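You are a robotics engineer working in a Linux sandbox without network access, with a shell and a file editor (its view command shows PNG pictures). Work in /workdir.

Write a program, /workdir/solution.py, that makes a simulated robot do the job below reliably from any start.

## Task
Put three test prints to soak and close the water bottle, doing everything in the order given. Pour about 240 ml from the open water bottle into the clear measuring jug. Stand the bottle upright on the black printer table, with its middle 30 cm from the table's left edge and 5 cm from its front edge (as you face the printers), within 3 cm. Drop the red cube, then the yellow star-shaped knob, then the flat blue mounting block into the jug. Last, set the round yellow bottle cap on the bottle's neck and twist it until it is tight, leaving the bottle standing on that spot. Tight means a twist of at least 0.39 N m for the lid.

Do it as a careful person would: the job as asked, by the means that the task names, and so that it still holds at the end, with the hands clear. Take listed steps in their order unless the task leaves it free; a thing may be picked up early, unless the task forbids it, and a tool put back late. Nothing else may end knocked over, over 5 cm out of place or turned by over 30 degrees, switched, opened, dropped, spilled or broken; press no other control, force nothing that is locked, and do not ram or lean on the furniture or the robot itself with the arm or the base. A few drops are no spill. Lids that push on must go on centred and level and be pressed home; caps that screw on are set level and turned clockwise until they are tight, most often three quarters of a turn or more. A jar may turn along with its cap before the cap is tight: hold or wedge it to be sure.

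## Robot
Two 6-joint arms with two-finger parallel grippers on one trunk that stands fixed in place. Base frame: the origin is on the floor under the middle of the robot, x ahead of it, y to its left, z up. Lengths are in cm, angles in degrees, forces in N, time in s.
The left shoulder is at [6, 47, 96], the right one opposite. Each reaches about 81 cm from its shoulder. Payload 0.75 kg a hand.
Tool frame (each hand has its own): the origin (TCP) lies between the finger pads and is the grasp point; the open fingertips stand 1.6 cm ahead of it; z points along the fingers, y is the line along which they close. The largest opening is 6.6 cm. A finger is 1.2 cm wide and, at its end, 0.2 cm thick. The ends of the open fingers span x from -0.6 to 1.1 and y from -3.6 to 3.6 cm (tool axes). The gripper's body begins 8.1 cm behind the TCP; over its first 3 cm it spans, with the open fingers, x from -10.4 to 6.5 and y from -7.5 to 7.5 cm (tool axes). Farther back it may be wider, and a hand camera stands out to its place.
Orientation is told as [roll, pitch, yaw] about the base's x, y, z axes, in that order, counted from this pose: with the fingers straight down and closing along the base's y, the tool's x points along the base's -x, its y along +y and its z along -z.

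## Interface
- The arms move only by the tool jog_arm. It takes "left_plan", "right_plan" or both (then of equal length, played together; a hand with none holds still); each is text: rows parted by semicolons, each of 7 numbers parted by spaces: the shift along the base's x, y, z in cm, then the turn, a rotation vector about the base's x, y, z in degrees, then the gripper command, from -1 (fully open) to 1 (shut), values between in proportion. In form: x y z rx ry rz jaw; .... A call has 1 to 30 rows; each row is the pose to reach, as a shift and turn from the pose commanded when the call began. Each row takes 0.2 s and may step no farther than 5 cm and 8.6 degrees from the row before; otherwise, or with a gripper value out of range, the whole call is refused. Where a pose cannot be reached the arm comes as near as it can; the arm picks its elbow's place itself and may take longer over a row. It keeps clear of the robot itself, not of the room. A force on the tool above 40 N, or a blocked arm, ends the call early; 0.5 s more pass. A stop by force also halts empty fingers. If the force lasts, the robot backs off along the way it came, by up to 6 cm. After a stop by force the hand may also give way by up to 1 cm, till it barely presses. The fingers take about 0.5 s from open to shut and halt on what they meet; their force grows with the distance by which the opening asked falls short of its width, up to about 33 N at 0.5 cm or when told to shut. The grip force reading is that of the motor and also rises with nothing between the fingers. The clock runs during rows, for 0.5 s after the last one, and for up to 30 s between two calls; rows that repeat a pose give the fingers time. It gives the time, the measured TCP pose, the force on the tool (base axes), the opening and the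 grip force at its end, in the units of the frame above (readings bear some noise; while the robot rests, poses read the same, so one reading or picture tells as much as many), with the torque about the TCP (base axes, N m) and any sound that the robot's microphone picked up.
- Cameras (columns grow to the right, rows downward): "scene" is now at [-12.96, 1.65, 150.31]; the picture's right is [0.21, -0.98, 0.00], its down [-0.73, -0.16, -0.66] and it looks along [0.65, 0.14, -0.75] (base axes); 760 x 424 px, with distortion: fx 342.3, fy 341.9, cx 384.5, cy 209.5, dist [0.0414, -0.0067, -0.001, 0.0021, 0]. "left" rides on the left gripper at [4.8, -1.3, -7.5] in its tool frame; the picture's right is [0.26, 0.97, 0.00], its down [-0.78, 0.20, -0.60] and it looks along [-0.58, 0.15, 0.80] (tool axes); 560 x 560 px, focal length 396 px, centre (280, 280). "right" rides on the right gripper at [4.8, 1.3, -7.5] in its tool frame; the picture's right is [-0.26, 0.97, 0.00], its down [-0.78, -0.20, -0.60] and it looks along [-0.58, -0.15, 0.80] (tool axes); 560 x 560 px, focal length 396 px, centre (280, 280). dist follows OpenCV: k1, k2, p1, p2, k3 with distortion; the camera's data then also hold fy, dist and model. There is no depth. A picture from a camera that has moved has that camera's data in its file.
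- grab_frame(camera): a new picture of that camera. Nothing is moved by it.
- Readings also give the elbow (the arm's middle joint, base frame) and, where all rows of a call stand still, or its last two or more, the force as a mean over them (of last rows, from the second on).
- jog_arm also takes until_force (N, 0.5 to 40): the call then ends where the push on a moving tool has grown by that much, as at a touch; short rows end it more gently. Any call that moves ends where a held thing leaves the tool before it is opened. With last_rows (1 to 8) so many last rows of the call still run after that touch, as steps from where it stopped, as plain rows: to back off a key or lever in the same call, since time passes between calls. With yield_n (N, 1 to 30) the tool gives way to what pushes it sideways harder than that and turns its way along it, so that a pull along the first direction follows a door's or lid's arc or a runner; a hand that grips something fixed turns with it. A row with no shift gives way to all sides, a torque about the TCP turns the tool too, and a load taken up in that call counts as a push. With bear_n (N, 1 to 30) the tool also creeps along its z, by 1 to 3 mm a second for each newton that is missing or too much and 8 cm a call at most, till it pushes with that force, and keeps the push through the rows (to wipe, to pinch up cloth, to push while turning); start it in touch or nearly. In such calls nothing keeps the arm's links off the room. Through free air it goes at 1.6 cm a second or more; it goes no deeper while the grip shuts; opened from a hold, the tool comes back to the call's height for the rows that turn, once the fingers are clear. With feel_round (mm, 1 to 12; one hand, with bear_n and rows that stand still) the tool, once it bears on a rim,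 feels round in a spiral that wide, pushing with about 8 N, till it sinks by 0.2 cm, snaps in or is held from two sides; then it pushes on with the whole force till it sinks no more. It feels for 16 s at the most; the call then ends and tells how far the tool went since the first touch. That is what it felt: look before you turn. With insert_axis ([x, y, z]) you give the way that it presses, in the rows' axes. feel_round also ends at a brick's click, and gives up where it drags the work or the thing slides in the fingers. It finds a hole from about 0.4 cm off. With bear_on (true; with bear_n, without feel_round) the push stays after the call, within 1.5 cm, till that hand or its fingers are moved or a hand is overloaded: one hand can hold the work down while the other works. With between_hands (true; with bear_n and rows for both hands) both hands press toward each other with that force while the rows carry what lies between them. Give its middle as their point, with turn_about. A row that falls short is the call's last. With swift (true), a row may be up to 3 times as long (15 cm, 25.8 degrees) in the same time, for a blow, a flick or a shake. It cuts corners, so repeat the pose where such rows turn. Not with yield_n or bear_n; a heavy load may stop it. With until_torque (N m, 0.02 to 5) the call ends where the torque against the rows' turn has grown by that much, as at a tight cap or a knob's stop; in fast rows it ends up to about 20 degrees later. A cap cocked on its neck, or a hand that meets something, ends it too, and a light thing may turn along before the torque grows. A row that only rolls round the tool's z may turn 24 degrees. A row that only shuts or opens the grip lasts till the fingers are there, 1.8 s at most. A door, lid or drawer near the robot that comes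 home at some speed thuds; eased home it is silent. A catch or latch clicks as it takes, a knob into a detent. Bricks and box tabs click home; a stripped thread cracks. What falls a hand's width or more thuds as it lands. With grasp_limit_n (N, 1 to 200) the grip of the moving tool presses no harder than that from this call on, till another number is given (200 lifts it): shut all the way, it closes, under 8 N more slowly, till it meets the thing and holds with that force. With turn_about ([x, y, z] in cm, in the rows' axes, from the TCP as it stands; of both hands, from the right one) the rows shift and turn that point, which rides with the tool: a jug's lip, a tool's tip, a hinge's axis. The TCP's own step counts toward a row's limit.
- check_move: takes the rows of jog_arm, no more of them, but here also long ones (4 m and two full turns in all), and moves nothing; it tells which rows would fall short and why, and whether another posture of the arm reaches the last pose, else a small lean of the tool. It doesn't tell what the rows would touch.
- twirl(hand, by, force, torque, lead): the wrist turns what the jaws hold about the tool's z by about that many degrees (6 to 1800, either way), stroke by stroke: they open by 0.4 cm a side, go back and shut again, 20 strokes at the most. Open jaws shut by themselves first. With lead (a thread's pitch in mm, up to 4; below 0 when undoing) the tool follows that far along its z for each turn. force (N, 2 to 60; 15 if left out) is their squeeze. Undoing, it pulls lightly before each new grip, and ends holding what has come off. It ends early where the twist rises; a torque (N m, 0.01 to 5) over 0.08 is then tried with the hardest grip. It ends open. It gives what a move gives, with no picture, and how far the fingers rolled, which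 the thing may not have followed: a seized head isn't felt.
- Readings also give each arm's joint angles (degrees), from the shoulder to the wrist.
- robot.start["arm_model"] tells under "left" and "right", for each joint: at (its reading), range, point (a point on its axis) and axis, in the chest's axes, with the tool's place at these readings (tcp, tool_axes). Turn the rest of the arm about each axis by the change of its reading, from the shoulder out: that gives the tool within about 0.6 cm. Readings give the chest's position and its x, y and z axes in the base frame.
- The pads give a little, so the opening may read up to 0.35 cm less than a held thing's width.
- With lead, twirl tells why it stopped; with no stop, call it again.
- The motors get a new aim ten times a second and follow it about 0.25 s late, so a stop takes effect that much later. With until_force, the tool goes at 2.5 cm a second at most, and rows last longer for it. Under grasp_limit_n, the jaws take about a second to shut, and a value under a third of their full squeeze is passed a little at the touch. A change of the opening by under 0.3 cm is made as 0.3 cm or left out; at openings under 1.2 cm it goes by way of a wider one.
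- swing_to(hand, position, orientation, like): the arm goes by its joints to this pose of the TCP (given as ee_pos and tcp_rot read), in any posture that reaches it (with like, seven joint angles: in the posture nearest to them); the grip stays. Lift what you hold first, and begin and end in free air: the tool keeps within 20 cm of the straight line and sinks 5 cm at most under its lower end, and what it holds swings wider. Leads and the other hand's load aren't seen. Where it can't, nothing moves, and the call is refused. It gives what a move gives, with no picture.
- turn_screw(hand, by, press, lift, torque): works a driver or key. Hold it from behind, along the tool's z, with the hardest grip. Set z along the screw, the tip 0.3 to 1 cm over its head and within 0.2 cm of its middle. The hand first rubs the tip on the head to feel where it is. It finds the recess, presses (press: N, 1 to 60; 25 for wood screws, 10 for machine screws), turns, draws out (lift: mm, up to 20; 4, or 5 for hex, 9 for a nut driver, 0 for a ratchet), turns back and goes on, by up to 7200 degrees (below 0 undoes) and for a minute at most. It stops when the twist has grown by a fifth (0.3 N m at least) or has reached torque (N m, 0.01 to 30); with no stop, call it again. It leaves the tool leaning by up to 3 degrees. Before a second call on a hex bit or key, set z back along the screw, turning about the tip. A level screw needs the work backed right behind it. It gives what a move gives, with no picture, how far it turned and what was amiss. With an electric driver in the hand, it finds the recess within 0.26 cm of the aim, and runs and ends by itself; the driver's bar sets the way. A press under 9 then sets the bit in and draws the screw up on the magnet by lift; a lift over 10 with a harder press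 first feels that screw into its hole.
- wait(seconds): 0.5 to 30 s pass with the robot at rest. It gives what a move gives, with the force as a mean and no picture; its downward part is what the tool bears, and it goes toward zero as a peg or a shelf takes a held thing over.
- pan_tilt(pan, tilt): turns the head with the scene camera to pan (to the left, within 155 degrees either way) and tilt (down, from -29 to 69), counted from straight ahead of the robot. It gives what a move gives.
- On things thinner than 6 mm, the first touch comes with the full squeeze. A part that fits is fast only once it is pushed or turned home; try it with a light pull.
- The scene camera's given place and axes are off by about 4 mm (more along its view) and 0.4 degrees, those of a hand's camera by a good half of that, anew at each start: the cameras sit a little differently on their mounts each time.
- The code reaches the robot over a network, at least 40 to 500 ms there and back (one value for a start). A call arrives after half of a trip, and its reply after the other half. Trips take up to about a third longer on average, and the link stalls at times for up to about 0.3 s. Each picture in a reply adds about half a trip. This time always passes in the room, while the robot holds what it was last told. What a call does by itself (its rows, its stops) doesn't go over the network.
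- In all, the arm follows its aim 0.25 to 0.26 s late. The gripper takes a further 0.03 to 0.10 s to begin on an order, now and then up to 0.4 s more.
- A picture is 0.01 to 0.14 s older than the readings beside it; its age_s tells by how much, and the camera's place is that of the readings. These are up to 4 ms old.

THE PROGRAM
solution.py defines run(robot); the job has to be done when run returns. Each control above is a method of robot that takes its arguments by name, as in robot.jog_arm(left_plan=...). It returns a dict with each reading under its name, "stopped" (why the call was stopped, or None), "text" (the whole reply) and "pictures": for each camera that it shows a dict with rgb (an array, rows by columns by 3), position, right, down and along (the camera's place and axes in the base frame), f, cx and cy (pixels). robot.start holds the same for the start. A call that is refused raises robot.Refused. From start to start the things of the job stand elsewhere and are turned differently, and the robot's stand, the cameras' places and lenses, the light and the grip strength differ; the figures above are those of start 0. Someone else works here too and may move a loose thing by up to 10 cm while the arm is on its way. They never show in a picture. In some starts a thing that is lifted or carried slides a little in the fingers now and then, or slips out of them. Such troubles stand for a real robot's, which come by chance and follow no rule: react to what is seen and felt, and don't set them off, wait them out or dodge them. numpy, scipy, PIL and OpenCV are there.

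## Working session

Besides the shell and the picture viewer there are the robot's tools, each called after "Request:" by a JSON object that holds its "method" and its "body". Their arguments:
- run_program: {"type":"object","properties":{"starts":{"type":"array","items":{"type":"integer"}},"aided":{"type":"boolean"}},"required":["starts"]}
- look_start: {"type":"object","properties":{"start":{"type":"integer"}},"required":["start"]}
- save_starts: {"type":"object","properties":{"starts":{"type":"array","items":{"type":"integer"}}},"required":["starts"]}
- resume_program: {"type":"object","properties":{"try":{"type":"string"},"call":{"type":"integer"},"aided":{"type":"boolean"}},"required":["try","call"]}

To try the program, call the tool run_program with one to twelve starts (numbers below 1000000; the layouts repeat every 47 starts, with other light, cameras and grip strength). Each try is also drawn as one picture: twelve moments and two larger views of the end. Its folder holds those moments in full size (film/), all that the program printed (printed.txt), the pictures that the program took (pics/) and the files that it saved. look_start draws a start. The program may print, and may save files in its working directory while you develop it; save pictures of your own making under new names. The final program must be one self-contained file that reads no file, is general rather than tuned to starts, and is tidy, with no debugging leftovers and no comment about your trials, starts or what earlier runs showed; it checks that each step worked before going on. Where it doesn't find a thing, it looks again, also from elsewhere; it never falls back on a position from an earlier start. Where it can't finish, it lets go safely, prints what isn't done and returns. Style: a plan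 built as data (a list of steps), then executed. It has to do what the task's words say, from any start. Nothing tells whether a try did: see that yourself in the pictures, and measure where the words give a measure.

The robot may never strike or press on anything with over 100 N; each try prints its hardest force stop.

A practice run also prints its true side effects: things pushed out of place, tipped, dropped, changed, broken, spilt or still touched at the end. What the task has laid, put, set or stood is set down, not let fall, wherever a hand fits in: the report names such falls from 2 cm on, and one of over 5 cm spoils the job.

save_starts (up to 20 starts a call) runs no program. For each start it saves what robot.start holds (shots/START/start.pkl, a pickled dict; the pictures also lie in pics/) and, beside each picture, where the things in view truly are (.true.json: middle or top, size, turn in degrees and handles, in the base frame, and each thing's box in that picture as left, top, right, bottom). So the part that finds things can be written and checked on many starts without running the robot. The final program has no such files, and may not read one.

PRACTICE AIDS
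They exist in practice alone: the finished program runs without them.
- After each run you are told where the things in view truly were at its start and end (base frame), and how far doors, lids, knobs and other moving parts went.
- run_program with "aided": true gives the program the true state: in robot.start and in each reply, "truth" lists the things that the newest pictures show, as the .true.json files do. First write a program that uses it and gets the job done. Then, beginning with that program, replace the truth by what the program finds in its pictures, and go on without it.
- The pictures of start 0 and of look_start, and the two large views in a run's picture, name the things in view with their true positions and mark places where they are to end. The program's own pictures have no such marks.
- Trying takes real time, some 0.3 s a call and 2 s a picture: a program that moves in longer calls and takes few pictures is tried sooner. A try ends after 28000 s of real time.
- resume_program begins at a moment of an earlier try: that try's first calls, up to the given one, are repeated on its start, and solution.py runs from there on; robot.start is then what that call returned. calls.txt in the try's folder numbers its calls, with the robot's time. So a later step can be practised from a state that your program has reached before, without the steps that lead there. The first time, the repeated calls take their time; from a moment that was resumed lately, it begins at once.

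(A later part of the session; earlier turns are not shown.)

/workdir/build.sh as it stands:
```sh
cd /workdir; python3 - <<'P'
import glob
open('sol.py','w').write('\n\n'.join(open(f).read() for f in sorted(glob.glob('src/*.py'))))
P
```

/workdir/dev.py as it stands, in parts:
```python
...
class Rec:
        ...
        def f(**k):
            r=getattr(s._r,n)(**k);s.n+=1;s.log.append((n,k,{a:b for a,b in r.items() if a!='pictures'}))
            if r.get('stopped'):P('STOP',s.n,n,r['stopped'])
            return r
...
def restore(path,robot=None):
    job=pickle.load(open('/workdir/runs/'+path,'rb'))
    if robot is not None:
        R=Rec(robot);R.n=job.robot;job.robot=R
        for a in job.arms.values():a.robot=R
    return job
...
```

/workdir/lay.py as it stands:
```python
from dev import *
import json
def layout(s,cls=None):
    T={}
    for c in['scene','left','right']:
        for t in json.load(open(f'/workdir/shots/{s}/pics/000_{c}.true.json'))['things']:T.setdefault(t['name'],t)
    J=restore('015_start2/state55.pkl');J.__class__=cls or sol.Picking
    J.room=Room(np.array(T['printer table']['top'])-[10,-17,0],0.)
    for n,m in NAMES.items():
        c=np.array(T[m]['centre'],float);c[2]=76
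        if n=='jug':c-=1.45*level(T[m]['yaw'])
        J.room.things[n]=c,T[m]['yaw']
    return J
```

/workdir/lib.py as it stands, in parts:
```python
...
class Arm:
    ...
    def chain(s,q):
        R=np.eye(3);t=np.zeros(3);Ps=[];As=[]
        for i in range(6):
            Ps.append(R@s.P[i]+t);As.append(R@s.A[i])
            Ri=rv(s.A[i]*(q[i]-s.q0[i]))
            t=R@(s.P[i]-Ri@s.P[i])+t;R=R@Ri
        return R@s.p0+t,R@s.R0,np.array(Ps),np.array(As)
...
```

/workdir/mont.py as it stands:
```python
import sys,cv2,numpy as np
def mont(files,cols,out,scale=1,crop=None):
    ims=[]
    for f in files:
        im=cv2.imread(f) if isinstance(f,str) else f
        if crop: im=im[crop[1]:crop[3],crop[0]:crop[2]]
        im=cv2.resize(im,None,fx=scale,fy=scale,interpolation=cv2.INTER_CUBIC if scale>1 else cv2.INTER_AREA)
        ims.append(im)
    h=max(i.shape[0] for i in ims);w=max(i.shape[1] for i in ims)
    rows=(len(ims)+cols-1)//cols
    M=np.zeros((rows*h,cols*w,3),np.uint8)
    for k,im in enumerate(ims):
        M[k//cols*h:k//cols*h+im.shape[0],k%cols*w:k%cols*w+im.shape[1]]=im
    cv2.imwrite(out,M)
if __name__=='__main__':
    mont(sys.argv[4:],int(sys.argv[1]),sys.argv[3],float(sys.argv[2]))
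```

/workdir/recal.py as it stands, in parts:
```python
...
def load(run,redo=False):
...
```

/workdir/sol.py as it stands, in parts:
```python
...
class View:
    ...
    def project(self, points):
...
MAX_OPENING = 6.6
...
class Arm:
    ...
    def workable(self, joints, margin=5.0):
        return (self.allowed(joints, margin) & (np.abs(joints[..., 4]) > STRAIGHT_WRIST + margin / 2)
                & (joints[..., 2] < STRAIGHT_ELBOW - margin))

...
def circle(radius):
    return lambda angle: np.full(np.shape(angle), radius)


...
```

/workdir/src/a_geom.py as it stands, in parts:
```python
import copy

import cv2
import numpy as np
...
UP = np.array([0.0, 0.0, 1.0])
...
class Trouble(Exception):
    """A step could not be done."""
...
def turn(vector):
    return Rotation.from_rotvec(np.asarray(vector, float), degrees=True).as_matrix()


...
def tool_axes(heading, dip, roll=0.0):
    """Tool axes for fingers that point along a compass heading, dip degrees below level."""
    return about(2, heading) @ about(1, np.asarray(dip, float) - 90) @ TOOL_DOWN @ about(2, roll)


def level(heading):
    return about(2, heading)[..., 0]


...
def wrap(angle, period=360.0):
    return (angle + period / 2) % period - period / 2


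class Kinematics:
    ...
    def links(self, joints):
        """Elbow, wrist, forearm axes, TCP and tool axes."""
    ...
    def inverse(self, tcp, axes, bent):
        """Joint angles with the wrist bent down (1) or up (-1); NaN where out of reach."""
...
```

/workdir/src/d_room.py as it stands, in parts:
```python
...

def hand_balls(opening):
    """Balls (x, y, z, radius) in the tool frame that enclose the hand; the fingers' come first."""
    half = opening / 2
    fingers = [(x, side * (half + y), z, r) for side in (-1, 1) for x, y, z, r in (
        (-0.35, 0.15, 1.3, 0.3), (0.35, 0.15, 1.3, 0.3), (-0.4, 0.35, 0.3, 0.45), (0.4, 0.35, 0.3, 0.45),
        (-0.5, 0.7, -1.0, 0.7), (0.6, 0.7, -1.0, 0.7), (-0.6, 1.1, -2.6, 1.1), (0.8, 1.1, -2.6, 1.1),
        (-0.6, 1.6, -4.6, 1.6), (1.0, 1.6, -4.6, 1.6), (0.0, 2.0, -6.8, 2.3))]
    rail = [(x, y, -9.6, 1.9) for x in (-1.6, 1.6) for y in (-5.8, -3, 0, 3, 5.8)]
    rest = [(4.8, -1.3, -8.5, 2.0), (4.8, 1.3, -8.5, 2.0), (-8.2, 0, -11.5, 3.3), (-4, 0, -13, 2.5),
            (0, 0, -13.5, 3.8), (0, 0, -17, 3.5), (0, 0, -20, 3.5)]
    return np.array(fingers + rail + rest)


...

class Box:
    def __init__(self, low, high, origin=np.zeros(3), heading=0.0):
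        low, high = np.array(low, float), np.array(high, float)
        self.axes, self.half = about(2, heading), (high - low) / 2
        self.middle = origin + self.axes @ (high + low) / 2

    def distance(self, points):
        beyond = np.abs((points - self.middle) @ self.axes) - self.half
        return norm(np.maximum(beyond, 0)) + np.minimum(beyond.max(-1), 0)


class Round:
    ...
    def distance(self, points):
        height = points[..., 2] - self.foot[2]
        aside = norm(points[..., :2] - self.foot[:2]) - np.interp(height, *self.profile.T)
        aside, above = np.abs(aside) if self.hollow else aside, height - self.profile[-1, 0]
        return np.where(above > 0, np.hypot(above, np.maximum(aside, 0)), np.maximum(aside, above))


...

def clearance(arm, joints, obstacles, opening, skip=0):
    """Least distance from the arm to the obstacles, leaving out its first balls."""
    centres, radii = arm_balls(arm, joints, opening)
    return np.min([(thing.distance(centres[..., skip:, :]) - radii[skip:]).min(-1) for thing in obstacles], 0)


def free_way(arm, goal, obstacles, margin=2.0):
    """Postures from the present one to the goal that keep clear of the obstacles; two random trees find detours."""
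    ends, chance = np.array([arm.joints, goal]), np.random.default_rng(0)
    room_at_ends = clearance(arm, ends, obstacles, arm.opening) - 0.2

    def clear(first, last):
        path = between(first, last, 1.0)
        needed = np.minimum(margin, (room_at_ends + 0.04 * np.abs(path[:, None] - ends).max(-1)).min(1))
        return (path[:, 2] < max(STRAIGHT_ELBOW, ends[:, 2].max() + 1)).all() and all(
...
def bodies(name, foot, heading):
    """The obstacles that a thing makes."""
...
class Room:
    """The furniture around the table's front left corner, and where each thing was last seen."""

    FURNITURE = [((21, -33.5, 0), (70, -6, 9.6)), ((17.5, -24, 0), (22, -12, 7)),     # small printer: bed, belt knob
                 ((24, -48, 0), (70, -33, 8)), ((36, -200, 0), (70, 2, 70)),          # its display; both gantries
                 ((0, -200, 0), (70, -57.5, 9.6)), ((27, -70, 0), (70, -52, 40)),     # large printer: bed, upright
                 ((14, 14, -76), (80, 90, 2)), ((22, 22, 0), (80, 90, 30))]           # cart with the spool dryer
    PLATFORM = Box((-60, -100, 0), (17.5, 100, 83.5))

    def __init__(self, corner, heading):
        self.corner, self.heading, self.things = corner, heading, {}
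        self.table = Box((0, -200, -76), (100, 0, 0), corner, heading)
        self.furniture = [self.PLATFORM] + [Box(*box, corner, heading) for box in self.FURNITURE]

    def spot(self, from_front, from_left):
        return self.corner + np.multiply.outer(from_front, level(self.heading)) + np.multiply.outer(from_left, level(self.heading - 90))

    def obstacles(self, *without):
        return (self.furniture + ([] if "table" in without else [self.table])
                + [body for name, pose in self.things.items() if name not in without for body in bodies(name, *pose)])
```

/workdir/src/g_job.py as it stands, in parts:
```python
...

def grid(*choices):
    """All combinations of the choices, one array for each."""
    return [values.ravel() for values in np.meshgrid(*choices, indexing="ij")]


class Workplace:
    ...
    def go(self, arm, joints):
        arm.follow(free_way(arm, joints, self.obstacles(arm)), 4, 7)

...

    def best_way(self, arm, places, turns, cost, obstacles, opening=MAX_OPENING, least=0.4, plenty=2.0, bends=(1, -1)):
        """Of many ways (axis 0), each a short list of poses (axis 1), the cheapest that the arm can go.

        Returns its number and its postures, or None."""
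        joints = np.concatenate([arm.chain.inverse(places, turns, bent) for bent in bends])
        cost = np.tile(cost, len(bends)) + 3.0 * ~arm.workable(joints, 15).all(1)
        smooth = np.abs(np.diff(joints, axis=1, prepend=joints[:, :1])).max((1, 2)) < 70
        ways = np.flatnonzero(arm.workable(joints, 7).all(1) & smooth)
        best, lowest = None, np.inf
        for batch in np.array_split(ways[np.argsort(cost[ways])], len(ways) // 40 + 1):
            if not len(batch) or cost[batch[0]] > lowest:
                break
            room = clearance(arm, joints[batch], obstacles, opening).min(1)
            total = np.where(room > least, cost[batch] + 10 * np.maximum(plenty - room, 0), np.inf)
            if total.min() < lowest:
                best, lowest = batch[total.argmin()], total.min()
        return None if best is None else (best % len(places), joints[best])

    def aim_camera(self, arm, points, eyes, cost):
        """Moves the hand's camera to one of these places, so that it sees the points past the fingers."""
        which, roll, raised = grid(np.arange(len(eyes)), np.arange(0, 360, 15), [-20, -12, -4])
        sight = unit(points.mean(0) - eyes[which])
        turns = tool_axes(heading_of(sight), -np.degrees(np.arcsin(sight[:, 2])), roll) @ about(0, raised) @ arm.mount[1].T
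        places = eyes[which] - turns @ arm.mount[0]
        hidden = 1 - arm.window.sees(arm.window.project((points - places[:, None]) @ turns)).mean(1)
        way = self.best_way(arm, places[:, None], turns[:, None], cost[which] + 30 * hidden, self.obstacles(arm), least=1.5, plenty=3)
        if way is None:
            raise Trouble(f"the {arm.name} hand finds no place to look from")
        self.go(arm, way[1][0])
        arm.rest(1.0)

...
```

```bash
cd /workdir; cat e13.py e14.py e9.py e7.py sv.py; ls runs; ls runs/015_start2 | head -30; cat runs/015_start2/o.txt | head -60
```

```text
from lay import *
from e9 import why
class Beyond:
    def __init__(s,t,n):s.t,s.n=t,n
    def distance(s,p):
        d=s.t.distance(p);d[...,:s.n]=99;return d
def best(J,a,name,mode):
    foot,hd=J.room.things[name]
    if name=='cube':
        k,off,d,lean=grid(np.arange(0,360,90),[-20,-10,0,10,20],np.arange(15,166,7.5),[-15,-7.5,0,7.5,15]);c=hd+k+off;op=5.0;h=1.9;cost=np.abs(off)/5+np.abs(lean)/3
    elif mode=='boss':
        c,d,lean=grid(np.arange(0,360,10),np.arange(15,166,7.5),[-15,0,15]);op=3.4;h=2.0;cost=np.abs(lean)/3
    else:
        c,d,lean=grid(np.arange(0,360,10),np.arange(15,166,7.5),[0]);op=6.2 if name=='knob' else 4.6;h=.85;cost=0*c
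    tcp,ax=grip_pose(foot+(1.2*UP if mode=='boss' else 0),h-(1.15 if mode=='boss' else 0),c,d);ctr=foot+h*UP
    R=turn(level(c-90)*lean[:,None]);tcp=ctr+np.einsum('nij,nj->ni',R,tcp-ctr)+UP*np.abs(np.sin(np.radians(lean)))[:,None]*(1.5 if name=='cube' else 0);ax=R@ax
    pl=tcp[:,None]+np.array([4.5,2,0])[:,None]*UP;tu=np.repeat(ax[:,None],3,1);obs=J.obstacles(a,name,'table')+[Beyond(J.room.table,22)]
    way=J.best_way(a,pl,tu,cost+np.abs(d-90)/20,obs,op,least=-1,plenty=2)
    if not way:return '     -      '
    i=way[0];return f'{why(a,way[1],obs,op):18s} {wrap(c[i]-90+180*(d[i]>90)):4.0f} {min(d[i],180-d[i]):2.0f} {lean[i]:3.0f}'
if __name__=='__main__':
 for s in [0,1,3,4,6,9,11,13,18,20,21,22,24,25,30,31,32,33,36,37,40,41,42,44,45]:
    J=layout(s);J.room.things['bottle']=J.room.spot(5,30),0
    o=[best(J,J.right,'cube',''),best(J,J.left,'cube','')];del J.room.things['cube']
    o+=[best(J,J.right,'knob',''),best(J,J.right,'knob','boss')];del J.room.things['knob'],J.room.things['mount']
    o+=[best(J,J.right,'cap','')]
    print(f'{s:2d}',' | '.join(o))
from lay import *
from e9 import why
class Beyond:
    def __init__(s,t,n):s.t,s.n=t,n
    def distance(s,p):
        d=s.t.distance(p);d[...,:s.n]=99;return d
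def best(J,a,name,mode):
    foot,hd=J.room.things[name]
    if name=='cube':
        k,off,d,lean=grid(np.arange(0,360,90),np.arange(-45,45,7.5),np.arange(15,166,7.5),[-12,0,12]);c=hd+k+off;op=5.4;h=1.9;cost=np.abs(off)/5+np.abs(lean)/3
    elif mode=='boss':
        c,d,lean=grid(np.arange(0,360,10),np.arange(15,166,7.5),[-15,0,15]);op=3.4;h=2.0;cost=np.abs(lean)/3
    else:
        c,d,lean=grid(np.arange(0,360,10),np.arange(15,166,7.5),[0]);op=6.2 if name=='knob' else 4.6;h=.85;cost=0*c
    tcp,ax=grip_pose(foot+(1.2*UP if mode=='boss' else 0),h-(1.15 if mode=='boss' else 0),c,d);ctr=foot+h*UP
    R=turn(level(c-90)*lean[:,None]);tcp=ctr+np.einsum('nij,nj->ni',R,tcp-ctr)+UP*np.abs(np.sin(np.radians(lean)))[:,None]*(1.5 if name=='cube' else 0);ax=R@ax
    pl=tcp[:,None]+np.array([4.5,2,0])[:,None]*UP;tu=np.repeat(ax[:,None],3,1);obs=J.obstacles(a,name,'table')+[Beyond(J.room.table,22)]
    way=J.best_way(a,pl,tu,cost+np.abs(d-90)/20,obs,op,least=-1,plenty=2)
    if not way:return '     -      '
    i=way[0];return f'{why(a,way[1],obs,op):18s} {wrap(c[i]-90+180*(d[i]>90)):4.0f} {min(d[i],180-d[i]):2.0f} {lean[i]:3.0f} {wrap(c[i]-hd,90):3.0f}'
if __name__=='__main__':
 for s in range(47):
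    J=layout(s);J.room.things['bottle']=J.room.spot(5,30),0
    o=[best(J,J.right,'cube',''),best(J,J.left,'cube','')];del J.room.things['cube']
    del J.room.things['knob'],J.room.things['mount']
    
    print(f'{s:2d}',' | '.join(o))
from dev import *
J=restore('015_start2/state68.pkl');a=J.right
def why(a,q,obs,opening):
    c,r=arm_balls(a,q,opening);d=np.array([o.distance(c)-r for o in obs]);i=np.unravel_index(d.argmin(),d.shape)
    return f'{d.min():.1f} obs{i[0]}{type(obs[i[0]]).__name__[:1]} ball{i[-1]}'
if __name__=='__main__':
  for h in(17.5,18.3,19.1,20):
    pl,tu=J.pouring_poses(np.array(10),np.array(h),np.array([0,25,50,66,82,96]))
    print(h,[why(a,q,J.obstacles(a),5.3) for q in a.chain.inverse(pl,tu,-1)])
  J=restore('015_start2/state105.pkl');a=J.right;a.load=NO_LOAD
  for H in range(-10,90,15):
    tu=J.bottle.upright(H);print(H,why(a,a.chain.inverse(J.room.spot(5,30)-tu@J.bottle.foot+UP,tu,-1),J.obstacles(a),6.6))
from dev import *
from mont import mont
import glob,sys
def last(r):
    f=sorted(glob.glob(f'runs/{r}/state*'),key=lambda s:int(s.split('state')[1][:-4]))[-1];return restore(f[5:])
def dif(e,v,f):
    heights=np.arange(7,0,-.025);ar=level(heading_of(f-v.place)+np.arange(60,-61,-.5))
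    px=v.project(f+jug_bore(heights)[:,None,None]*ar+heights[:,None,None]*UP)
    b,a=(np.log(cv2.GaussianBlur(x.rgb.astype(np.float32),(0,0),1.)+10) for x in(e,v))
    c=v.sample(a-b,px);c=c-np.median(c[heights>5],(0,1))
    return np.vstack([v.sample(v.rgb,px)[...,::-1],np.clip(128+300*c,0,255).astype(np.uint8)[...,::-1]])
if __name__=='__main__':
  ims=[]
  for r in sys.argv[1:]:
    J=last(r);f=J.room.things['jug'][0]
    for v in J.seen[1:]:ims.append(dif(J.seen[0],v,f));print(r,v.place-J.seen[0].place,turn_vector(v.axes@J.seen[0].axes.T),round(water_in_jug(J.seen[0],v,f)))
  mont(ims,8,'v/a.png',0.9)
import sys
from dev import *
from mont import mont
V=pickle.load(open('runs/'+sys.argv[1]+'/V.pkl','rb'))
if len(sys.argv)>4:V=[V[i] for i in eval(sys.argv[4])]
mont([v.rgb[...,::-1] for v in V],int(sys.argv[2]),'v/a.png',float(sys.argv[3]))
002_start1
005_start0
006_start0
006_start1
007_start2
008_start2
009_start13
009_start2
009_start4
010_start13
010_start4
011_start0
011_start17
011_start21
011_start28
011_start3
011_start31
011_start33
011_start40
011_start45
011_start9
012_start2
013_start2
014_start2
015_start0
015_start2
015_start5
016_start2
calls.txt
film
film.png
log.pkl
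o.txt
pics
printed.txt
solution.py
state105.pkl
state117.pkl
state55.pkl
state68.pkl
state 55 t 107.8
bottle 20 8 [-0.46 -0.1   0.  ] 0.34158606614385334
held True (array([ 0.01,  0.01, -0.02, -0.38, -1.19,  0.13]), np.int64(192), 236) 5.31
   truth {'name': 'water bottle', 'centre': [43.4, -3.2, 101.5], 'yaw': 164.0, 'tilt': 1, 'foot_top_z': [90.8, 112.3]}
state 68 t 146.7
pour 10 20.0
held True (array([ 0.01,  0.02, -0.03, -0.44, -1.55,  0.16]), np.int64(126), 164) 5.31
held True (array([ 0.02,  0.04, -0.04, -0.76, -1.77,  0.15]), np.int64(122), 149) 5.33
tilt 80.0 78.97023186806938 0.0 [] [ 0.55 -0.86 22.13]
held True (array([ 0.02,  0.04, -0.04, -0.7 , -1.86,  0.16]), np.int64(130), 153) 5.33
tilt 82.97023186806938 82.75528587903108 46.79887842699238 [np.float64(350.42730320927757)] [ 0.42 -0.77 21.65]
held True (array([ 0.02,  0.04, -0.04, -0.77, -1.9 ,  0.15]), np.int64(137), 171) 5.31
tilt 86.75528587903108 86.83132709104798 135.54421230169785 [np.float64(350.42730320927757), np.float64(344.4236892075943)] [ 0.3  -0.78 20.95]
held True (array([ 0.02,  0.03, -0.04, -0.67, -1.92,  0.17]), np.int64(142), 168) 5.31
tilt 90.39446226914629 89.85696636672209 196.4159086925927 [np.float64(350.42730320927757), np.float64(344.4236892075943), np.float64(335.70568225798456)] [ 0.22 -0.74 20.65]
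held True (array([ 0.02,  0.03, -0.04, -0.66, -1.9 ,  0.19]), np.int64(145), 176) 5.31
tilt 91.50363384725742 91.43925082162724 231.26205969454622 [np.float64(350.42730320927757), np.float64(344.4236892075943), np.float64(335.70568225798456), np.float64(337.0377924403742)] [ 0.19 -0.81 20.45]
poured 229.3146690263368
   truth {'name': 'water bottle', 'centre': [39.5, 0.7, 103.5], 'yaw': 151.0, 'tilt': 1, 'foot_top_z': [92.8, 114.3]}
state 105 t 228.2
held True (array([-0.01,  0.  , -0.3 ,  1.73, -3.23,  0.62]), np.int64(139), 189) 5.14
held True (array([-0.01,  0.02, -0.3 ,  1.5 , -3.19,  0.52]), np.int64(115), 144) 5.14
stood 75 [0.01 0.2  0.06] 0.5164229796287427 [-6.8 -4.4  8.8]
released [0.12 0.02 0.07]
   truth {'name': 'water bottle', 'centre': [35.2, -10.2, 86.6], 'yaw': -144.0, 'tilt': 0, 'foot_top_z': [76.0, 97.3]}
(array([ 35.01, -10.1 ,  75.96]), 0.0)
state 117 t 251.0
```

```bash
cd /workdir; cat runs/016_start2/o.txt; cat runs/016_start2/printed.txt | tail -20; ls runs/016_start2 runs/016_start2/pics; cat shots/2/pics/000_scene.true.json | head -c 3000
```

```text
Traceback (most recent call last):
  File "solution.py", line 6, in run
    J.park(J.left);J.pick(J.right,'cap');truth(J,'cap');V=J.seen;J.park(J.right)
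                   ~~~~~~^^^^^^^^^^^^^^^
  File "/workdir/sol.py", line 1198, in pick
    self.go(arm, joints[0])
    ~~~~~~~^^^^^^^^^^^^^^^^
  File "/workdir/sol.py", line 982, in go
    arm.follow(free_way(arm, joints, self.obstacles(arm)), 4, 7)
               ~~~~~~~~^^^^^^^^^^^^^^^^^^^^^^^^^^^^^^^^^^
  File "/workdir/sol.py", line 649, in free_way
    raise Trouble(f"no free way for the {arm.name} arm")
sol.Trouble: no free way for the right arm
runs/016_start2:
calls.txt
film
film.png
pics
printed.txt
solution.py

runs/016_start2/pics:
145_scene.json
145_scene.png
{"time_s": 0.0, "things": [{"name": "water bottle", "centre": [43.4, -3.1, 86.6], "size": [6.4, 6.4, 21.3], "yaw": 163.0, "tilt": 0, "foot_top_z": [76.0, 97.3], "box": [321, 185, 348, 244]}, {"name": "measuring jug", "centre": [37.0, 14.5, 83.2], "size": [17.3, 12.0, 14.5], "yaw": -7.0, "tilt": 0, "foot_top_z": [76.0, 90.5], "handles": [[45.0, 13.5, 84.0]], "box": [242, 217, 300, 287]}, {"name": "printer table", "top": [40.0, 3.0, 76.0], "size": [28.0, 16.0], "yaw": -90.0}, {"name": "printed cube", "centre": [32.6, 3.4, 77.5], "size": [3.0, 3.0, 3.0], "yaw": 98.0, "tilt": 0, "foot_top_z": [76.0, 79.0], "box": [315, 259, 329, 276]}, {"name": "printed knob", "centre": [44.0, -11.0, 77.3], "size": [4.8, 4.3, 2.6], "yaw": -90.0, "tilt": 0, "foot_top_z": [76.0, 78.6], "box": [355, 222, 369, 235]}, {"name": "printed mount", "centre": [44.0, -18.0, 77.0], "size": [5.0, 4.0, 2.0], "yaw": -90.0, "tilt": 0, "foot_top_z": [76.0, 78.0], "box": [374, 217, 392, 231]}, {"name": "lid", "centre": [33.0, -4.0, 76.6], "size": [3.2, 3.2, 1.3], "yaw": -90.0, "tilt": 0, "foot_top_z": [76.0, 77.3], "box": [342, 256, 353, 268]}, {"name": "belt tension knob", "centre": [48.7, 1.0, 81.6], "handles": [[48.5, 1.0, 81.6]], "moves": "turns",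 "axis": [1.0, 0.0, 0.0], "pivot": [49.6, 1.0, 81.6], "now": 150.0, "shut_open": [0.0, 180.0], "box": [317, 212, 323, 219]}, {"name": "printed bracket", "centre": [35.1, -18.8, 77.0], "size": [7.2, 4.5, 2.0], "yaw": 2.0, "tilt": 0, "foot_top_z": [76.0, 78.0], "box": [384, 235, 401, 257]}, {"name": "blue mount brass insert", "centre": [44.0, -18.0, 78.3], "moves": "slides", "axis": [0.0, 0.0, -1.0], "now": -0.0, "shut_open": [0.0, 0.6]}, {"name": "printed fan cover", "centre": [39.3, -26.3, 77.3], "size": [9.6, 7.4, 2.7], "yaw": -85.0, "tilt": 0, "foot_top_z": [76.0, 78.7], "box": [395, 219, 429, 239]}, {"name": "data cable", "centre": [51.8, 2.2, 78.5], "corners": [[58.6, -3.3, 79.2], [51.6, 7.0, 81.3], [48.5, 4.2, 76.4], [58.6, -3.3, 79.2]], "top_z": 81.9, "box": [300, 199, 331, 229]}, {"name": "filament scrap", "centre": [47.7, -19.1, 76.2], "size": [1.2, 0.6, 0.5], "yaw": -70.0, "tilt": 0, "foot_top_z": [76.0, 76.5]}]}cat: runs/016_start2/o.txt: No such file or directory
```

View /workdir/runs/015_start2/film.png

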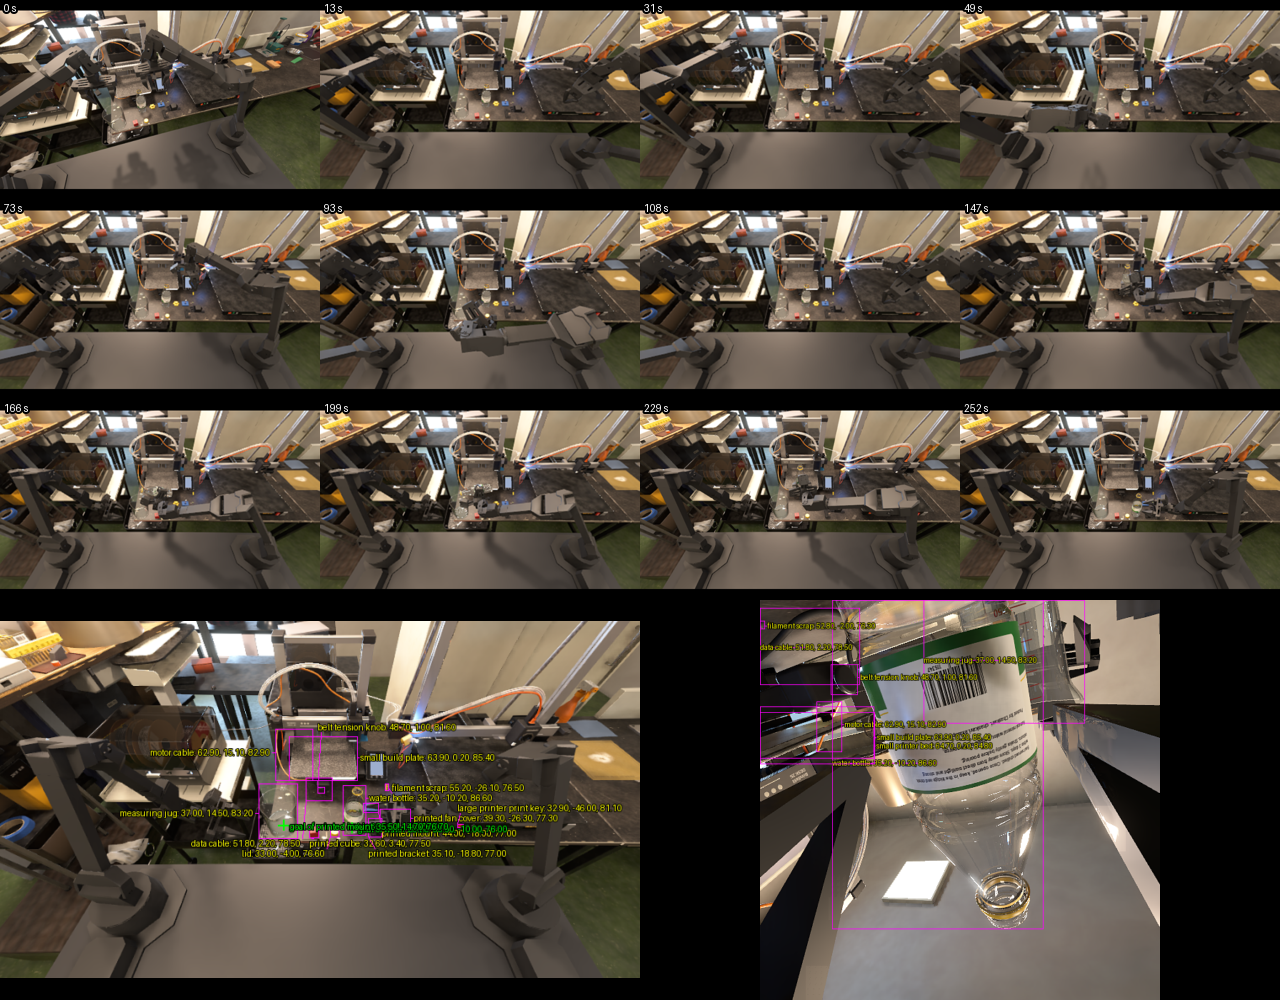

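```bash
cd /workdir; cat > e16.py <<'E'
import json,numpy as np,collections
np.set_printoptions(precision=1,suppress=True,linewidth=200)
D=collections.defaultdict(list)
for s in range(47):
    T={}
    for c in['scene','left','right']:
        for t in json.load(open(f'/workdir/shots/{s}/pics/000_{c}.true.json'))['things']:T.setdefault(t['name'],t)
    c=np.array(T['printer table']['top'])-[10,-17,0];D['corner'].append([*c[:2],0])
    for n,t in T.items():
        if 'centre' in t and 'size' in t:D[n].append([t['centre'][0]-c[0],c[1]-t['centre'][1],t.get('yaw',0)])
for n,v in D.items():
    v=np.array(v);print(f'{n:28s}',len(v),v.min(0),np.median(v,0),v.max(0))
E
python3 e16.py
```

```text
corner                       47 [25. 15.  0.] [30. 20.  0.] [35. 25.  0.]
water bottle                 47 [  10.    16.6 -179. ] [ 13.   21.7 -12. ] [ 14.6  23.8 179. ]
measuring jug                47 [   4.     3.9 -175. ] [ 7.2  6.4 34. ] [ 10.5   9.1 171. ]
printed cube                 47 [   1.8   13.9 -176. ] [  3.3  17.5 -76. ] [ 13.7  19.2 159. ]
printed knob                 47 [  11.5   28.1 -178. ] [ 14.   30.5 -49. ] [ 15.8  31.5 172. ]
printed mount                47 [ 13.  36. -90.] [ 14.  38. -90.] [ 14.3  38.  178. ]
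lid                          47 [  3.  24. -90.] [  3.  24. -90.] [  3.  24. -90.]
printed bracket              47 [ 5.1 38.8  2. ] [ 5.1 38.8  2. ] [ 5.1 38.8  2. ]
printed fan cover            47 [  9.3  46.3 -85. ] [  9.3  46.3 -85. ] [  9.3  46.3 -85. ]
filament scrap               45 [ 17.7  21.9 -70. ] [ 17.7  39.1 -70. ] [ 22.8  39.1 -20. ]
small build plate            1 [ 33.9  19.8 -90. ] [ 33.9  19.8 -90. ] [ 33.9  19.8 -90. ]
```

```bash
cd /workdir; python3 - <<'E'
import re
def sub(f,a,b):
    s=open(f).read();assert s.count(a)==1,(f,a,s.count(a));open(f,'w').write(s.replace(a,b))
s=open('src/d_room.py').read()
i=s.index('def hand_balls');j=s.index('class Box')
s=s[:i]+'''# Balls (x, y, z, radius) in the tool frame that enclose the shut fingers, and the rest of the hand.
FINGER_BALLS = np.array([(x, side * y, z, r) for side in (-1, 1) for x, y, z, r in (
    (-0.35, 0.15, 1.3, 0.3), (0.35, 0.15, 1.3, 0.3), (-0.4, 0.35, 0.3, 0.45), (0.4, 0.35, 0.3, 0.45),
    (-0.5, 0.7, -1.0, 0.7), (0.6, 0.7, -1.0, 0.7), (-0.6, 1.1, -2.6, 1.1), (0.8, 1.1, -2.6, 1.1),
    (-0.6, 1.6, -4.6, 1.6), (1.0, 1.6, -4.6, 1.6), (0.0, 2.0, -6.8, 2.3))])
HAND_BALLS = np.array([(x, y, -9.6, 1.9) for x in (-1.6, 1.6) for y in (-5.8, -3, 0, 3, 5.8)]
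                      + [(4.8, -1.3, -8.5, 2.0), (4.8, 1.3, -8.5, 2.0), (-8.2, 0, -11.5, 3.3), (-4, 0, -13, 2.5),
                         (0, 0, -13.5, 3.8), (0, 0, -17, 3.5), (0, 0, -20, 3.5)])


def arm_balls(arm, joints, opening):
    """Centres and radii of balls that enclose the load, fingers, hand and forearm, for one posture or many."""
    elbow, wrist, _, tcp, axes = arm.chain.links(joints)
    balls = np.vstack([arm.load, FINGER_BALLS, HAND_BALLS])
    spread = np.r_[np.zeros(len(arm.load)), np.sign(FINGER_BALLS[:, 1]) / 2, np.zeros(len(HAND_BALLS))]
    local = balls[:, :3] + np.multiply.outer(opening, np.outer(spread, [0, 1, 0]))
    share = np.linspace(0, 1, 6)[:-1, None]
    centres = [tcp[..., None, :] + local @ axes.mT, elbow[..., None, :] + share * (wrist - elbow)[..., None, :]]
    return np.concatenate(centres, -2), np.r_[balls[:, 3], np.full(len(share), 4.0)]


'''+s[j:]
i=s.index('def clearance');j=s.index('def free_way')
s=s[:i]+'''def clearance(arm, joints, obstacles, opening, handled=()):
    """Least distance from the arm to the obstacles. The fingers and their load may touch what is handled."""
    centres, radii = arm_balls(arm, joints, opening)
    bodies_from = [(body, 0) for body in obstacles] + [(body, len(arm.load) + len(FINGER_BALLS)) for body in handled]
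    return np.min([(body.distance(centres[..., first:, :]) - radii[first:]).min(-1) for body, first in bodies_from], 0)


'''+s[j:]
open('src/d_room.py','w').write(s)
sub('src/d_room.py','''                 ((14, 14, -76), (80, 90, 2)), ((22, 22, 0), (80, 90, 30))]           # cart with the spool dryer
''','''                 ((14, 14, -76), (80, 90, 2)), ((22, 22, 0), (80, 90, 30)),           # cart with the spool dryer
                 ((1.4, -41.2, 0), (8.8, -36.4, 2)), ((5.3, -51.3, 0), (13.3, -41.3, 2.7))]  # other prints
''')
sub('src/d_room.py','''    def obstacles(self, *without):
        return (self.furniture + ([] if "table" in without else [self.table])
                + [body for name, pose in self.things.items() if name not in without for body in bodies(name, *pose)])
''','''    def bodies(self, names):
        return [body for name in names for body in ([self.table] if name == "table" else bodies(name, *self.things[name]))]

    def obstacles(self, *without):
        return self.furniture + self.bodies(name for name in ["table", *self.things] if name not in without)
''')
s=open('src/g_job.py').read()
i=s.index('    def best_way');j=s.index('    def aim_camera')
s=s[:i]+'''    def best_way(self, arm, places, turns, cost, handled=(), opening=MAX_OPENING, least=0.4, plenty=2.0, bends=(1, -1)):
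        """Of many ways (axis 0), each a short list of poses (axis 1), the cheapest that the arm can go."""
        joints = np.concatenate([arm.chain.inverse(places, turns, bent) for bent in bends])
        opening = np.tile(np.broadcast_to(opening, cost.shape), len(bends))
        cost = np.tile(cost, len(bends)) + 3.0 * ~arm.workable(joints, 15).all(1)
        smooth = np.abs(np.diff(joints, axis=1, prepend=joints[:, :1])).max((1, 2)) < 70
        ways = np.flatnonzero(arm.workable(joints, 7).all(1) & smooth)
        obstacles, handled, best = self.obstacles(arm, *handled), self.room.bodies(handled), Way(0, None, 0.0, np.inf)
        for batch in np.array_split(ways[np.argsort(cost[ways])], len(ways) // 100 + 1):
            if not len(batch) or cost[batch[0]] > best.cost:
                break
            room = clearance(arm, joints[batch], obstacles, opening[batch, None], handled).min(1)
            total = np.where(room > least, cost[batch] + 10 * np.maximum(plenty - room, 0), np.inf)
            if total.min() < best.cost:
                at = total.argmin()
                best = Way(batch[at] % len(places), joints[batch[at]], room[at], total[at])
        if best.joints is None:
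            raise Trouble(f"the {arm.name} hand has no room")
        return best

'''+s[j:]
s=s.replace('''        way = self.best_way(arm, places[:, None], turns[:, None], cost[which] + 30 * hidden, self.obstacles(arm), least=1.5, plenty=3)
        if way is None:
            raise Trouble(f"the {arm.name} hand finds no place to look from")
        self.go(arm, way[1][0])
''','''        way = self.best_way(arm, places[:, None], turns[:, None], cost[which] + 30 * hidden, least=1.5, plenty=3)
        self.go(arm, way.joints[0])
''')
s=s.replace('''

def grid(''','''
Way = namedtuple("Way", "number joints room cost")


def grid(''',1)
open('src/g_job.py','w').write(s)
sub('src/a_geom.py','import copy\n','import copy\nfrom collections import namedtuple\n')
E
cat > src/i_pick.py <<'E'
# ---------------------------------------------------------------- small things

# A way to pinch a thing: the size of the part that is pinched (length, width, or diameter alone), the height of
# the pinch, the height of the surface that the fingertips stay above, and what speaks against it.
Pinch = namedtuple("Pinch", "size height floor cost")
PINCHES = {"cube": [Pinch((3, 3), 2.0, 0.2, 0), Pinch((3, 3), 2.6, 1.0, 2)],
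           "knob": [Pinch((1.9,), 2.2, 1.2, 0), Pinch((4.8,), 0.85, 0, 1)],
           "mount": [Pinch((5, 4.05), 0.85, 0, 0)],
           "cap": [Pinch((3.2,), 0.85, 0, 0)]}
TIP_GAP = 0.25


def pinch_width(pinch, closing):
    """How wide the part is along a direction (degrees from its own heading)."""
    return np.full(np.shape(closing), pinch.size[0]) if len(pinch.size) == 1 else np.abs(level(closing)[..., :2]) @ pinch.size


def pinch_poses(pinch, foot, closing, dip, lean, opening):
    """Poses from which the hand looks at a thing, comes down over it, and pinches it."""
    axes = tool_axes(closing - 90, dip)
    beyond = (pinch.height - pinch.floor - TIP_GAP - 0.6 * np.abs(np.cos(np.radians(dip)))) / np.sin(np.radians(dip))
    back = np.array([2.5, 0, 0]) + 1.6 - np.minimum(beyond, 1.6)[..., None]
    steps = np.array([3.0, 1.5, 0])[:, None] * UP - back[..., None] * axes[..., None, :, 2]
    leaning = turn(level(closing - 90) * np.asarray(lean)[..., None])
    height = pinch.height + np.abs(np.sin(np.radians(lean))) * opening / 2
    places = foot + np.asarray(height)[..., None, None] * UP + steps @ leaning.mT
    return places, np.repeat((leaning @ axes)[..., None, :, :], 3, -3)


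class Picking(Pouring):
    def plan_pinch(self, arm, name, pinch, closing, dip, lean, play):
        foot, heading = self.room.things[name]
        opening = np.minimum(pinch_width(pinch, closing) + np.abs(lean) / 30 + play, MAX_OPENING)
        askew = np.abs(wrap(closing, 90)) * (len(pinch.size) > 1)
        cost = pinch.cost + askew / 5 + np.abs(lean) / 3 + np.abs(dip - 90) / 20 + 5 * (1.8 - play)
        way = self.best_way(arm, *pinch_poses(pinch, foot, heading + closing, dip, lean, opening), cost,
                            (name, "table"), opening, least=-0.4, plenty=1.5)
        return way, pinch, *(values[way.number] for values in (closing, dip, lean, play, opening))

    def plan_pick(self, arm, name):
        plans = []
        for pinch in PINCHES[name]:
            try:
                plan = self.plan_pinch(arm, name, pinch, *grid(np.arange(0, 360, 15), np.arange(20, 161, 10), [-12, 0, 12], [1.4]))
                closing, dip, lean = plan[2:5]
                plans.append(self.plan_pinch(arm, name, pinch, *grid(
                    closing + np.arange(-15, 16, 3), dip + np.arange(-9, 10, 3), np.unique(np.clip(lean + np.arange(-12, 13, 4), -16, 16)), [1.0, 1.4, 1.8])))
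            except Trouble:
                pass
        return min(plans, key=lambda plan: plan[0].cost) if plans else None
E
sh build.sh; cat > e17.py <<'E'
from lay import *
def why(J,a,q,opening,handled):
    c,r=arm_balls(a,q,opening);obs=J.obstacles(a,*handled);n=len(obs);obs=obs+J.room.bodies(handled)
    d=np.array([o.distance(c)-r for o in obs]);d[n:,:,:22]=99;i=np.unravel_index(d.argmin(),d.shape)
    names=['platf']+[f'f{i}' for i in range(len(J.room.FURNITURE))]+[f'{m}{k}' for m in ['table',*J.room.things] if m not in handled for k in range(len(J.room.bodies([m])))]+['arm']+[f'{m}{k}' for m in handled for k in range(len(J.room.bodies([m])))]
    return f'{d.min():4.1f} {names[i[0]]:7s}b{i[-1]:2d}'
def show(J,a,n):
    p=J.plan_pick(a,n)
    if not p:return '      -         '
    w,pi,c,d,l,pl,op=p;hd=J.room.things[n][1]
    return f'{w.cost:4.1f} {why(J,a,w.joints,op,(n,"table"))} p{PINCHES[n].index(pi)} h{wrap(c+hd-90+180*(d>90)):4.0f} d{d:3.0f} l{l:3.0f} a{wrap(c,90):3.0f} {pl}'
if __name__=='__main__':
 for s in [0,9,33,36,37,41,42,44,1,3,4]:
    J=layout(s);t=time.time();del J.room.things['cap'];f=J.room.things['cube'][0]-J.room.corner
    del J.room.things['bottle'];o=[show(J,J.left,'cube')]
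    J.room.things['bottle']=J.room.spot(5,30),0
    o+=[show(J,J.right,'cube'),show(J,J.left,'cube')]
    print(f'{s:2d} {f[:2]}',' | '.join(o),round(time.time()-t,1))
E
python3 e17.py
```

```text
 0 [  6.  -17.5] 17.5  1.4 jug0   b 1 p1 h  60 d129 l 12 a-30 1.8 | 19.9 -0.1 jug0   b35 p1 h  90 d 80 l  4 a  0 1.8 | 21.1  0.1 jug0   b17 p0 h  24 d 46 l  0 a 24 1.8 6.4
 9 [  1.8 -17. ]  7.8  1.5 jug0   b18 p0 h 123 d130 l  0 a-12 1.8 | 17.5  0.2 bottle0b27 p1 h  48 d 54 l  0 a  3 1.8 | 17.5  0.2 bottle0b27 p1 h  48 d 54 l  0 a  3 1.8 4.4
33 [ 13.7 -14.4]       -          |       -          |       -          1.3
36 [  6.4 -19.2]  1.1  2.0 jug0   b33 p0 h  98 d113 l  0 a  0 1.8 | 15.3  0.3 bottle0b22 p0 h  11 d 40 l  0 a  3 1.8 | 15.3  0.3 bottle0b22 p0 h  11 d 40 l  0 a  3 1.8 4.8
37 [  6.3 -16.2] 26.4 -0.4 jug0   b15 p0 h  25 d 40 l  0 a 15 1.4 | 25.7 -0.3 jug0   b15 p0 h  22 d 24 l  0 a 12 1.4 | 26.4 -0.4 jug0   b15 p0 h  25 d 40 l  0 a 15 1.4 5.4
41 [  5.1 -16.6]       -          | 15.0  0.3 jug1   b 0 p0 h 161 d 74 l -4 a -3 1.8 |       -          2.3
42 [  2.9 -18.3]  2.1  1.5 platf  b22 p0 h  72 d123 l  0 a  0 1.8 | 21.0  0.4 platf  b33 p0 h  24 d 63 l  0 a 42 1.8 | 16.9  0.2 bottle0b26 p0 h  72 d113 l  8 a  0 1.8 4.2
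44 [  4.7 -17.9] 14.7  0.4 jug0   b 7 p1 h  30 d130 l  0 a  0 1.8 | 16.2  0.2 jug0   b11 p0 h  27 d 36 l  0 a -3 1.8 | 17.4  0.3 bottle0b22 p1 h  30 d 46 l -4 a  0 1.8 6.2
 1 [  3.5 -18.5]  0.3  1.7 jug1   b32 p0 h  69 d 97 l  0 a  0 1.8 |  9.7  1.6 jug1   b19 p0 h  15 d 40 l  0 a 36 1.8 |  9.7  1.6 jug1   b19 p0 h  15 d 40 l  0 a 36 1.8 1.5
 3 [  3.7 -18.5]  3.6  1.6 jug0   b32 p0 h  41 d103 l  0 a  0 1.8 |  7.1  1.6 bottle0b10 p0 h  17 d 44 l  0 a-24 1.8 |  8.4  1.5 jug2   b26 p0 h  14 d 56 l -4 a-27 1.8 1.0
 4 [  8.  -14.6]  1.5  1.6 jug0   b32 p0 h  57 d120 l  0 a  0 1.8 |  4.9  1.5 jug0   b32 p0 h  48 d123 l  4 a -9 1.8 |  4.5  1.4 jug0   b32 p0 h  48 d120 l  0 a -9 1.8 0.7
```

```bash
cd /workdir; cat > e18.py <<'E'
from lay import *
from mont import mont
def draw(J,hand=None,S=7):
    g=np.stack(np.meshgrid(np.arange(60,10,-1/S),np.arange(32,-32,-1/S),indexing='ij'),-1)
    im=np.full(g.shape[:2]+(3,),255,np.uint8)
    for z,c in[(75.9,235),(77,200),(80,160),(84,120),(88,80),(90.2,40)]:
        p=np.concatenate([g,np.full(g.shape[:2]+(1,),z)],-1)
        d=np.min([o.distance(p) for o in J.room.obstacles()],0);im[d<0.1]=c
    if hand is not None:
        for c,r in zip(*hand):cv2.circle(im,(int((32-c[1])*S),int((60-c[0])*S)),int(r*S),(0,int(np.clip((c[2]-76)*10,0,255)),255),1)
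    return im
if __name__=='__main__':
  ims=[]
  for s in [0,9,33,36,37,41,42,44]:
    J=layout(s);J.room.things['b2']=J.room.spot(5,30),0
    im=draw(J);cv2.putText(im,str(s),(5,20),0,.7,(0,0,255),2);ims.append(im)
    print(s,J.room.corner,{k:(np.round(v[0]-J.room.corner,1)[:2].tolist(),v[1]) for k,v in J.room.things.items() if k in('jug','cube','bottle')})
  mont(ims,4,'v/a.png',0.9)
E
python3 e18.py
```

```text
0 [30. 20. 76.] {'bottle': ([10.0, -22.0], -90.0), 'jug': ([6.1, -8.6], 34.0), 'cube': ([6.0, -17.5], -90.0)}
9 [25. 25. 76.] {'bottle': ([11.9, -19.9], 150.0), 'jug': ([6.2, -8.0], 48.0), 'cube': ([1.8, -17.0], -135.0)}
33 [30. 20. 76.] {'bottle': ([13.5, -22.3], 158.0), 'jug': ([6.4, -7.7], -108.0), 'cube': ([13.7, -14.4], -2.0)}
36 [25. 25. 76.] {'bottle': ([13.0, -19.9], 177.0), 'jug': ([6.1, -8.3], 33.0), 'cube': ([6.4, -19.2], 98.0)}
37 [30. 20. 76.] {'bottle': ([14.0, -22.8], -2.0), 'jug': ([5.9, -8.0], 93.0), 'cube': ([6.3, -16.2], -80.0)}
41 [30. 15. 76.] {'bottle': ([12.9, -18.1], 179.0), 'jug': ([4.7, -4.3], -95.0), 'cube': ([5.1, -16.6], -16.0)}
42 [25. 25. 76.] {'bottle': ([10.0, -22.0], -90.0), 'jug': ([5.8, -8.2], 53.0), 'cube': ([2.9, -18.3], -18.0)}
44 [30. 20. 76.] {'bottle': ([14.0, -18.5], 5.0), 'jug': ([5.0, -9.3], 99.0), 'cube': ([4.7, -17.9], 120.0)}
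```

View /workdir/v/a.png

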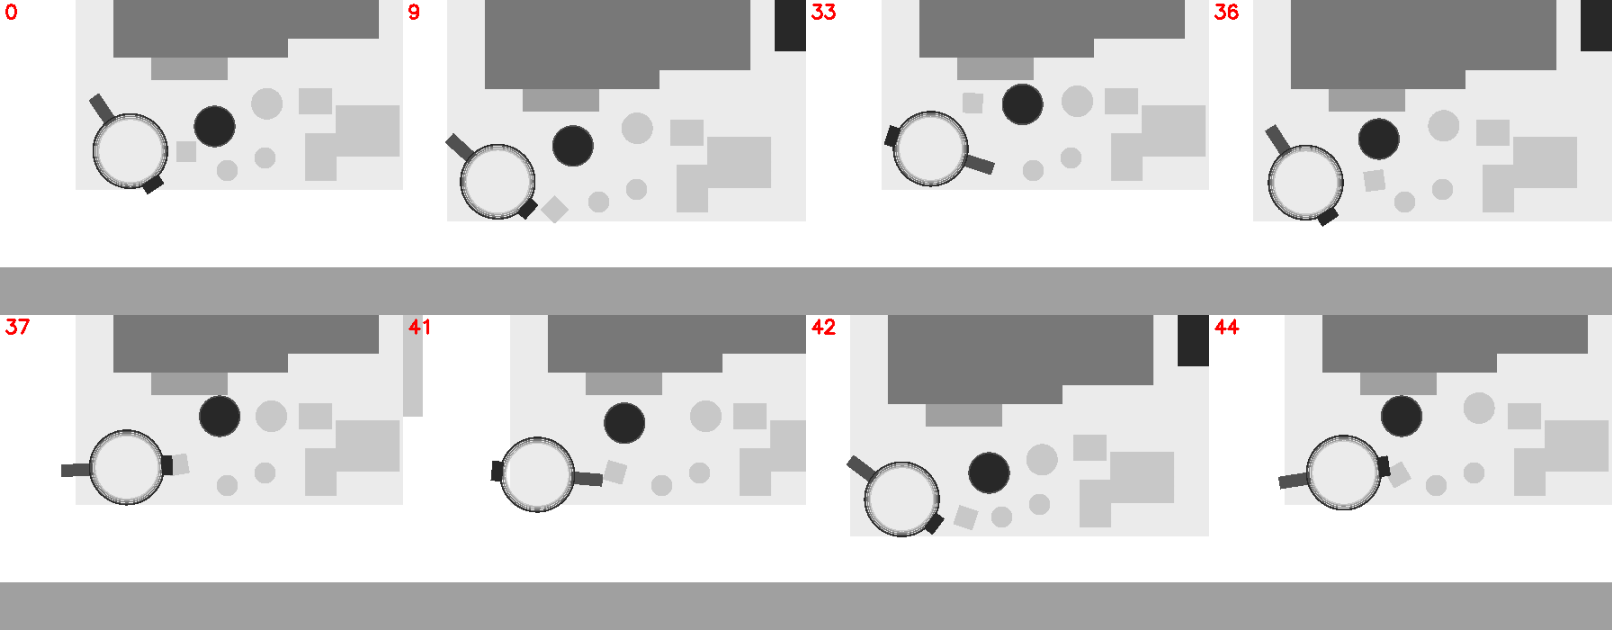

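```bash
cd /workdir; cat > e19.py <<'E'
from e17 import *
for s in [0,9,33,36,37,41,42,44]:
    J=layout(s);t=time.time();del J.room.things['cap'];f=J.room.things['cube'][0]-J.room.corner
    o=[show(J,J.right,'cube')]
    del J.room.things['bottle'];o+=[show(J,J.right,'cube')]
    J.room.things['bottle']=J.room.spot(5,31.5),0
    o+=[show(J,J.right,'cube')]
    print(f'{s:2d}',' | '.join(o),round(time.time()-t,1))
E
python3 e19.py
```

```text
 0 23.8 -0.3 jug0   b17 p0 h   6 d 30 l  0 a  6 1.4 |  1.7  1.9 jug0   b33 p0 h  90 d124 l  0 a  0 1.8 | 19.9 -0.1 jug0   b35 p1 h  90 d 80 l  4 a  0 1.8 4.1
 9  8.6  1.4 platf  b33 p1 h  42 d 63 l 12 a -3 1.8 |  4.5  1.5 jug0   b18 p0 h 123 d133 l  0 a-12 1.8 | 12.2  1.3 bottle0b33 p0 h 114 d 70 l-16 a-21 1.8 2.2
33       -          | 28.4 -0.3 table0 b32 p1 h  64 d 24 l  0 a-24 1.8 |       -          1.2
36  7.6  1.5 jug2   b26 p0 h  14 d 43 l 12 a  6 1.8 |  1.1  1.6 jug0   b33 p0 h  98 d111 l  0 a  0 1.8 | 12.9  0.8 platf  b33 p1 h  14 d 40 l  0 a  6 1.8 2.3
37 25.7 -0.3 jug0   b15 p0 h  22 d 24 l  0 a 12 1.4 |  4.3  1.4 jug2   b34 p0 h 100 d 40 l -4 a  0 1.8 | 25.7 -0.3 jug0   b15 p0 h  22 d 24 l  0 a 12 1.4 4.5
41 17.0  0.2 jug1   b11 p0 h  80 d 33 l  0 a  6 1.8 |  6.7  1.6 jug1   b32 p0 h  98 d127 l  0 a 24 1.8 | 14.3  0.5 jug1   b34 p1 h  74 d 70 l  4 a  0 1.8 4.0
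42 16.6  0.7 jug2   b34 p1 h  45 d 57 l  0 a-27 1.8 |  2.7  1.6 jug2   b32 p0 h  78 d120 l  0 a  6 1.8 | 12.5  1.0 platf  b22 p1 h  72 d117 l 12 a  0 1.8 2.6
44 13.9  0.3 jug0   b11 p0 h  30 d 43 l  0 a  0 1.8 |  5.5  1.5 jug0   b 0 p0 h 105 d 40 l  0 a-15 1.8 | 13.9  0.3 jug0   b11 p0 h  30 d 43 l  0 a  0 1.8 3.9
```

```bash
cd /workdir; cat > e20.py <<'E'
from lay import *
from mont import mont
J=restore('015_start2/state55.pkl');ims=[]
def box(im,v,b,c):
    s=np.array([[i,j,k] for i in(-1,1) for j in(-1,1) for k in(-1,1)]);p=b.middle+(s*b.half)@b.axes.T
    for i in range(8):
        for j in range(i):
            if (s[i]!=s[j]).sum()==1:
                q=np.linspace(p[i],p[j],40);q=q[(q-v.place)@v.axes[:,2]>3]
                if len(q)>1:cv2.polylines(im,[v.project(q).astype(np.int32)],False,c,1)
for i in (1,3,9,10,11,12):
    v=J.views[i];im=np.clip(255*(v.rgb[...,::-1]/255.)**.6,0,255).astype(np.uint8).copy()
    box(im,v,J.room.furniture[1],(0,255,0));box(im,v,J.room.furniture[2],(0,0,255))
    c=v.project(J.room.spot(19,18)+4*UP).astype(int);im=cv2.copyMakeBorder(im,150,150,150,150,0)
    c=np.clip(c,0,559);ims.append(im[c[1]+20:c[1]+280,c[0]+20:c[0]+280])
mont(ims,3,'v/a.png',2)
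E
python3 e20.py
```

```text
(no output)
```

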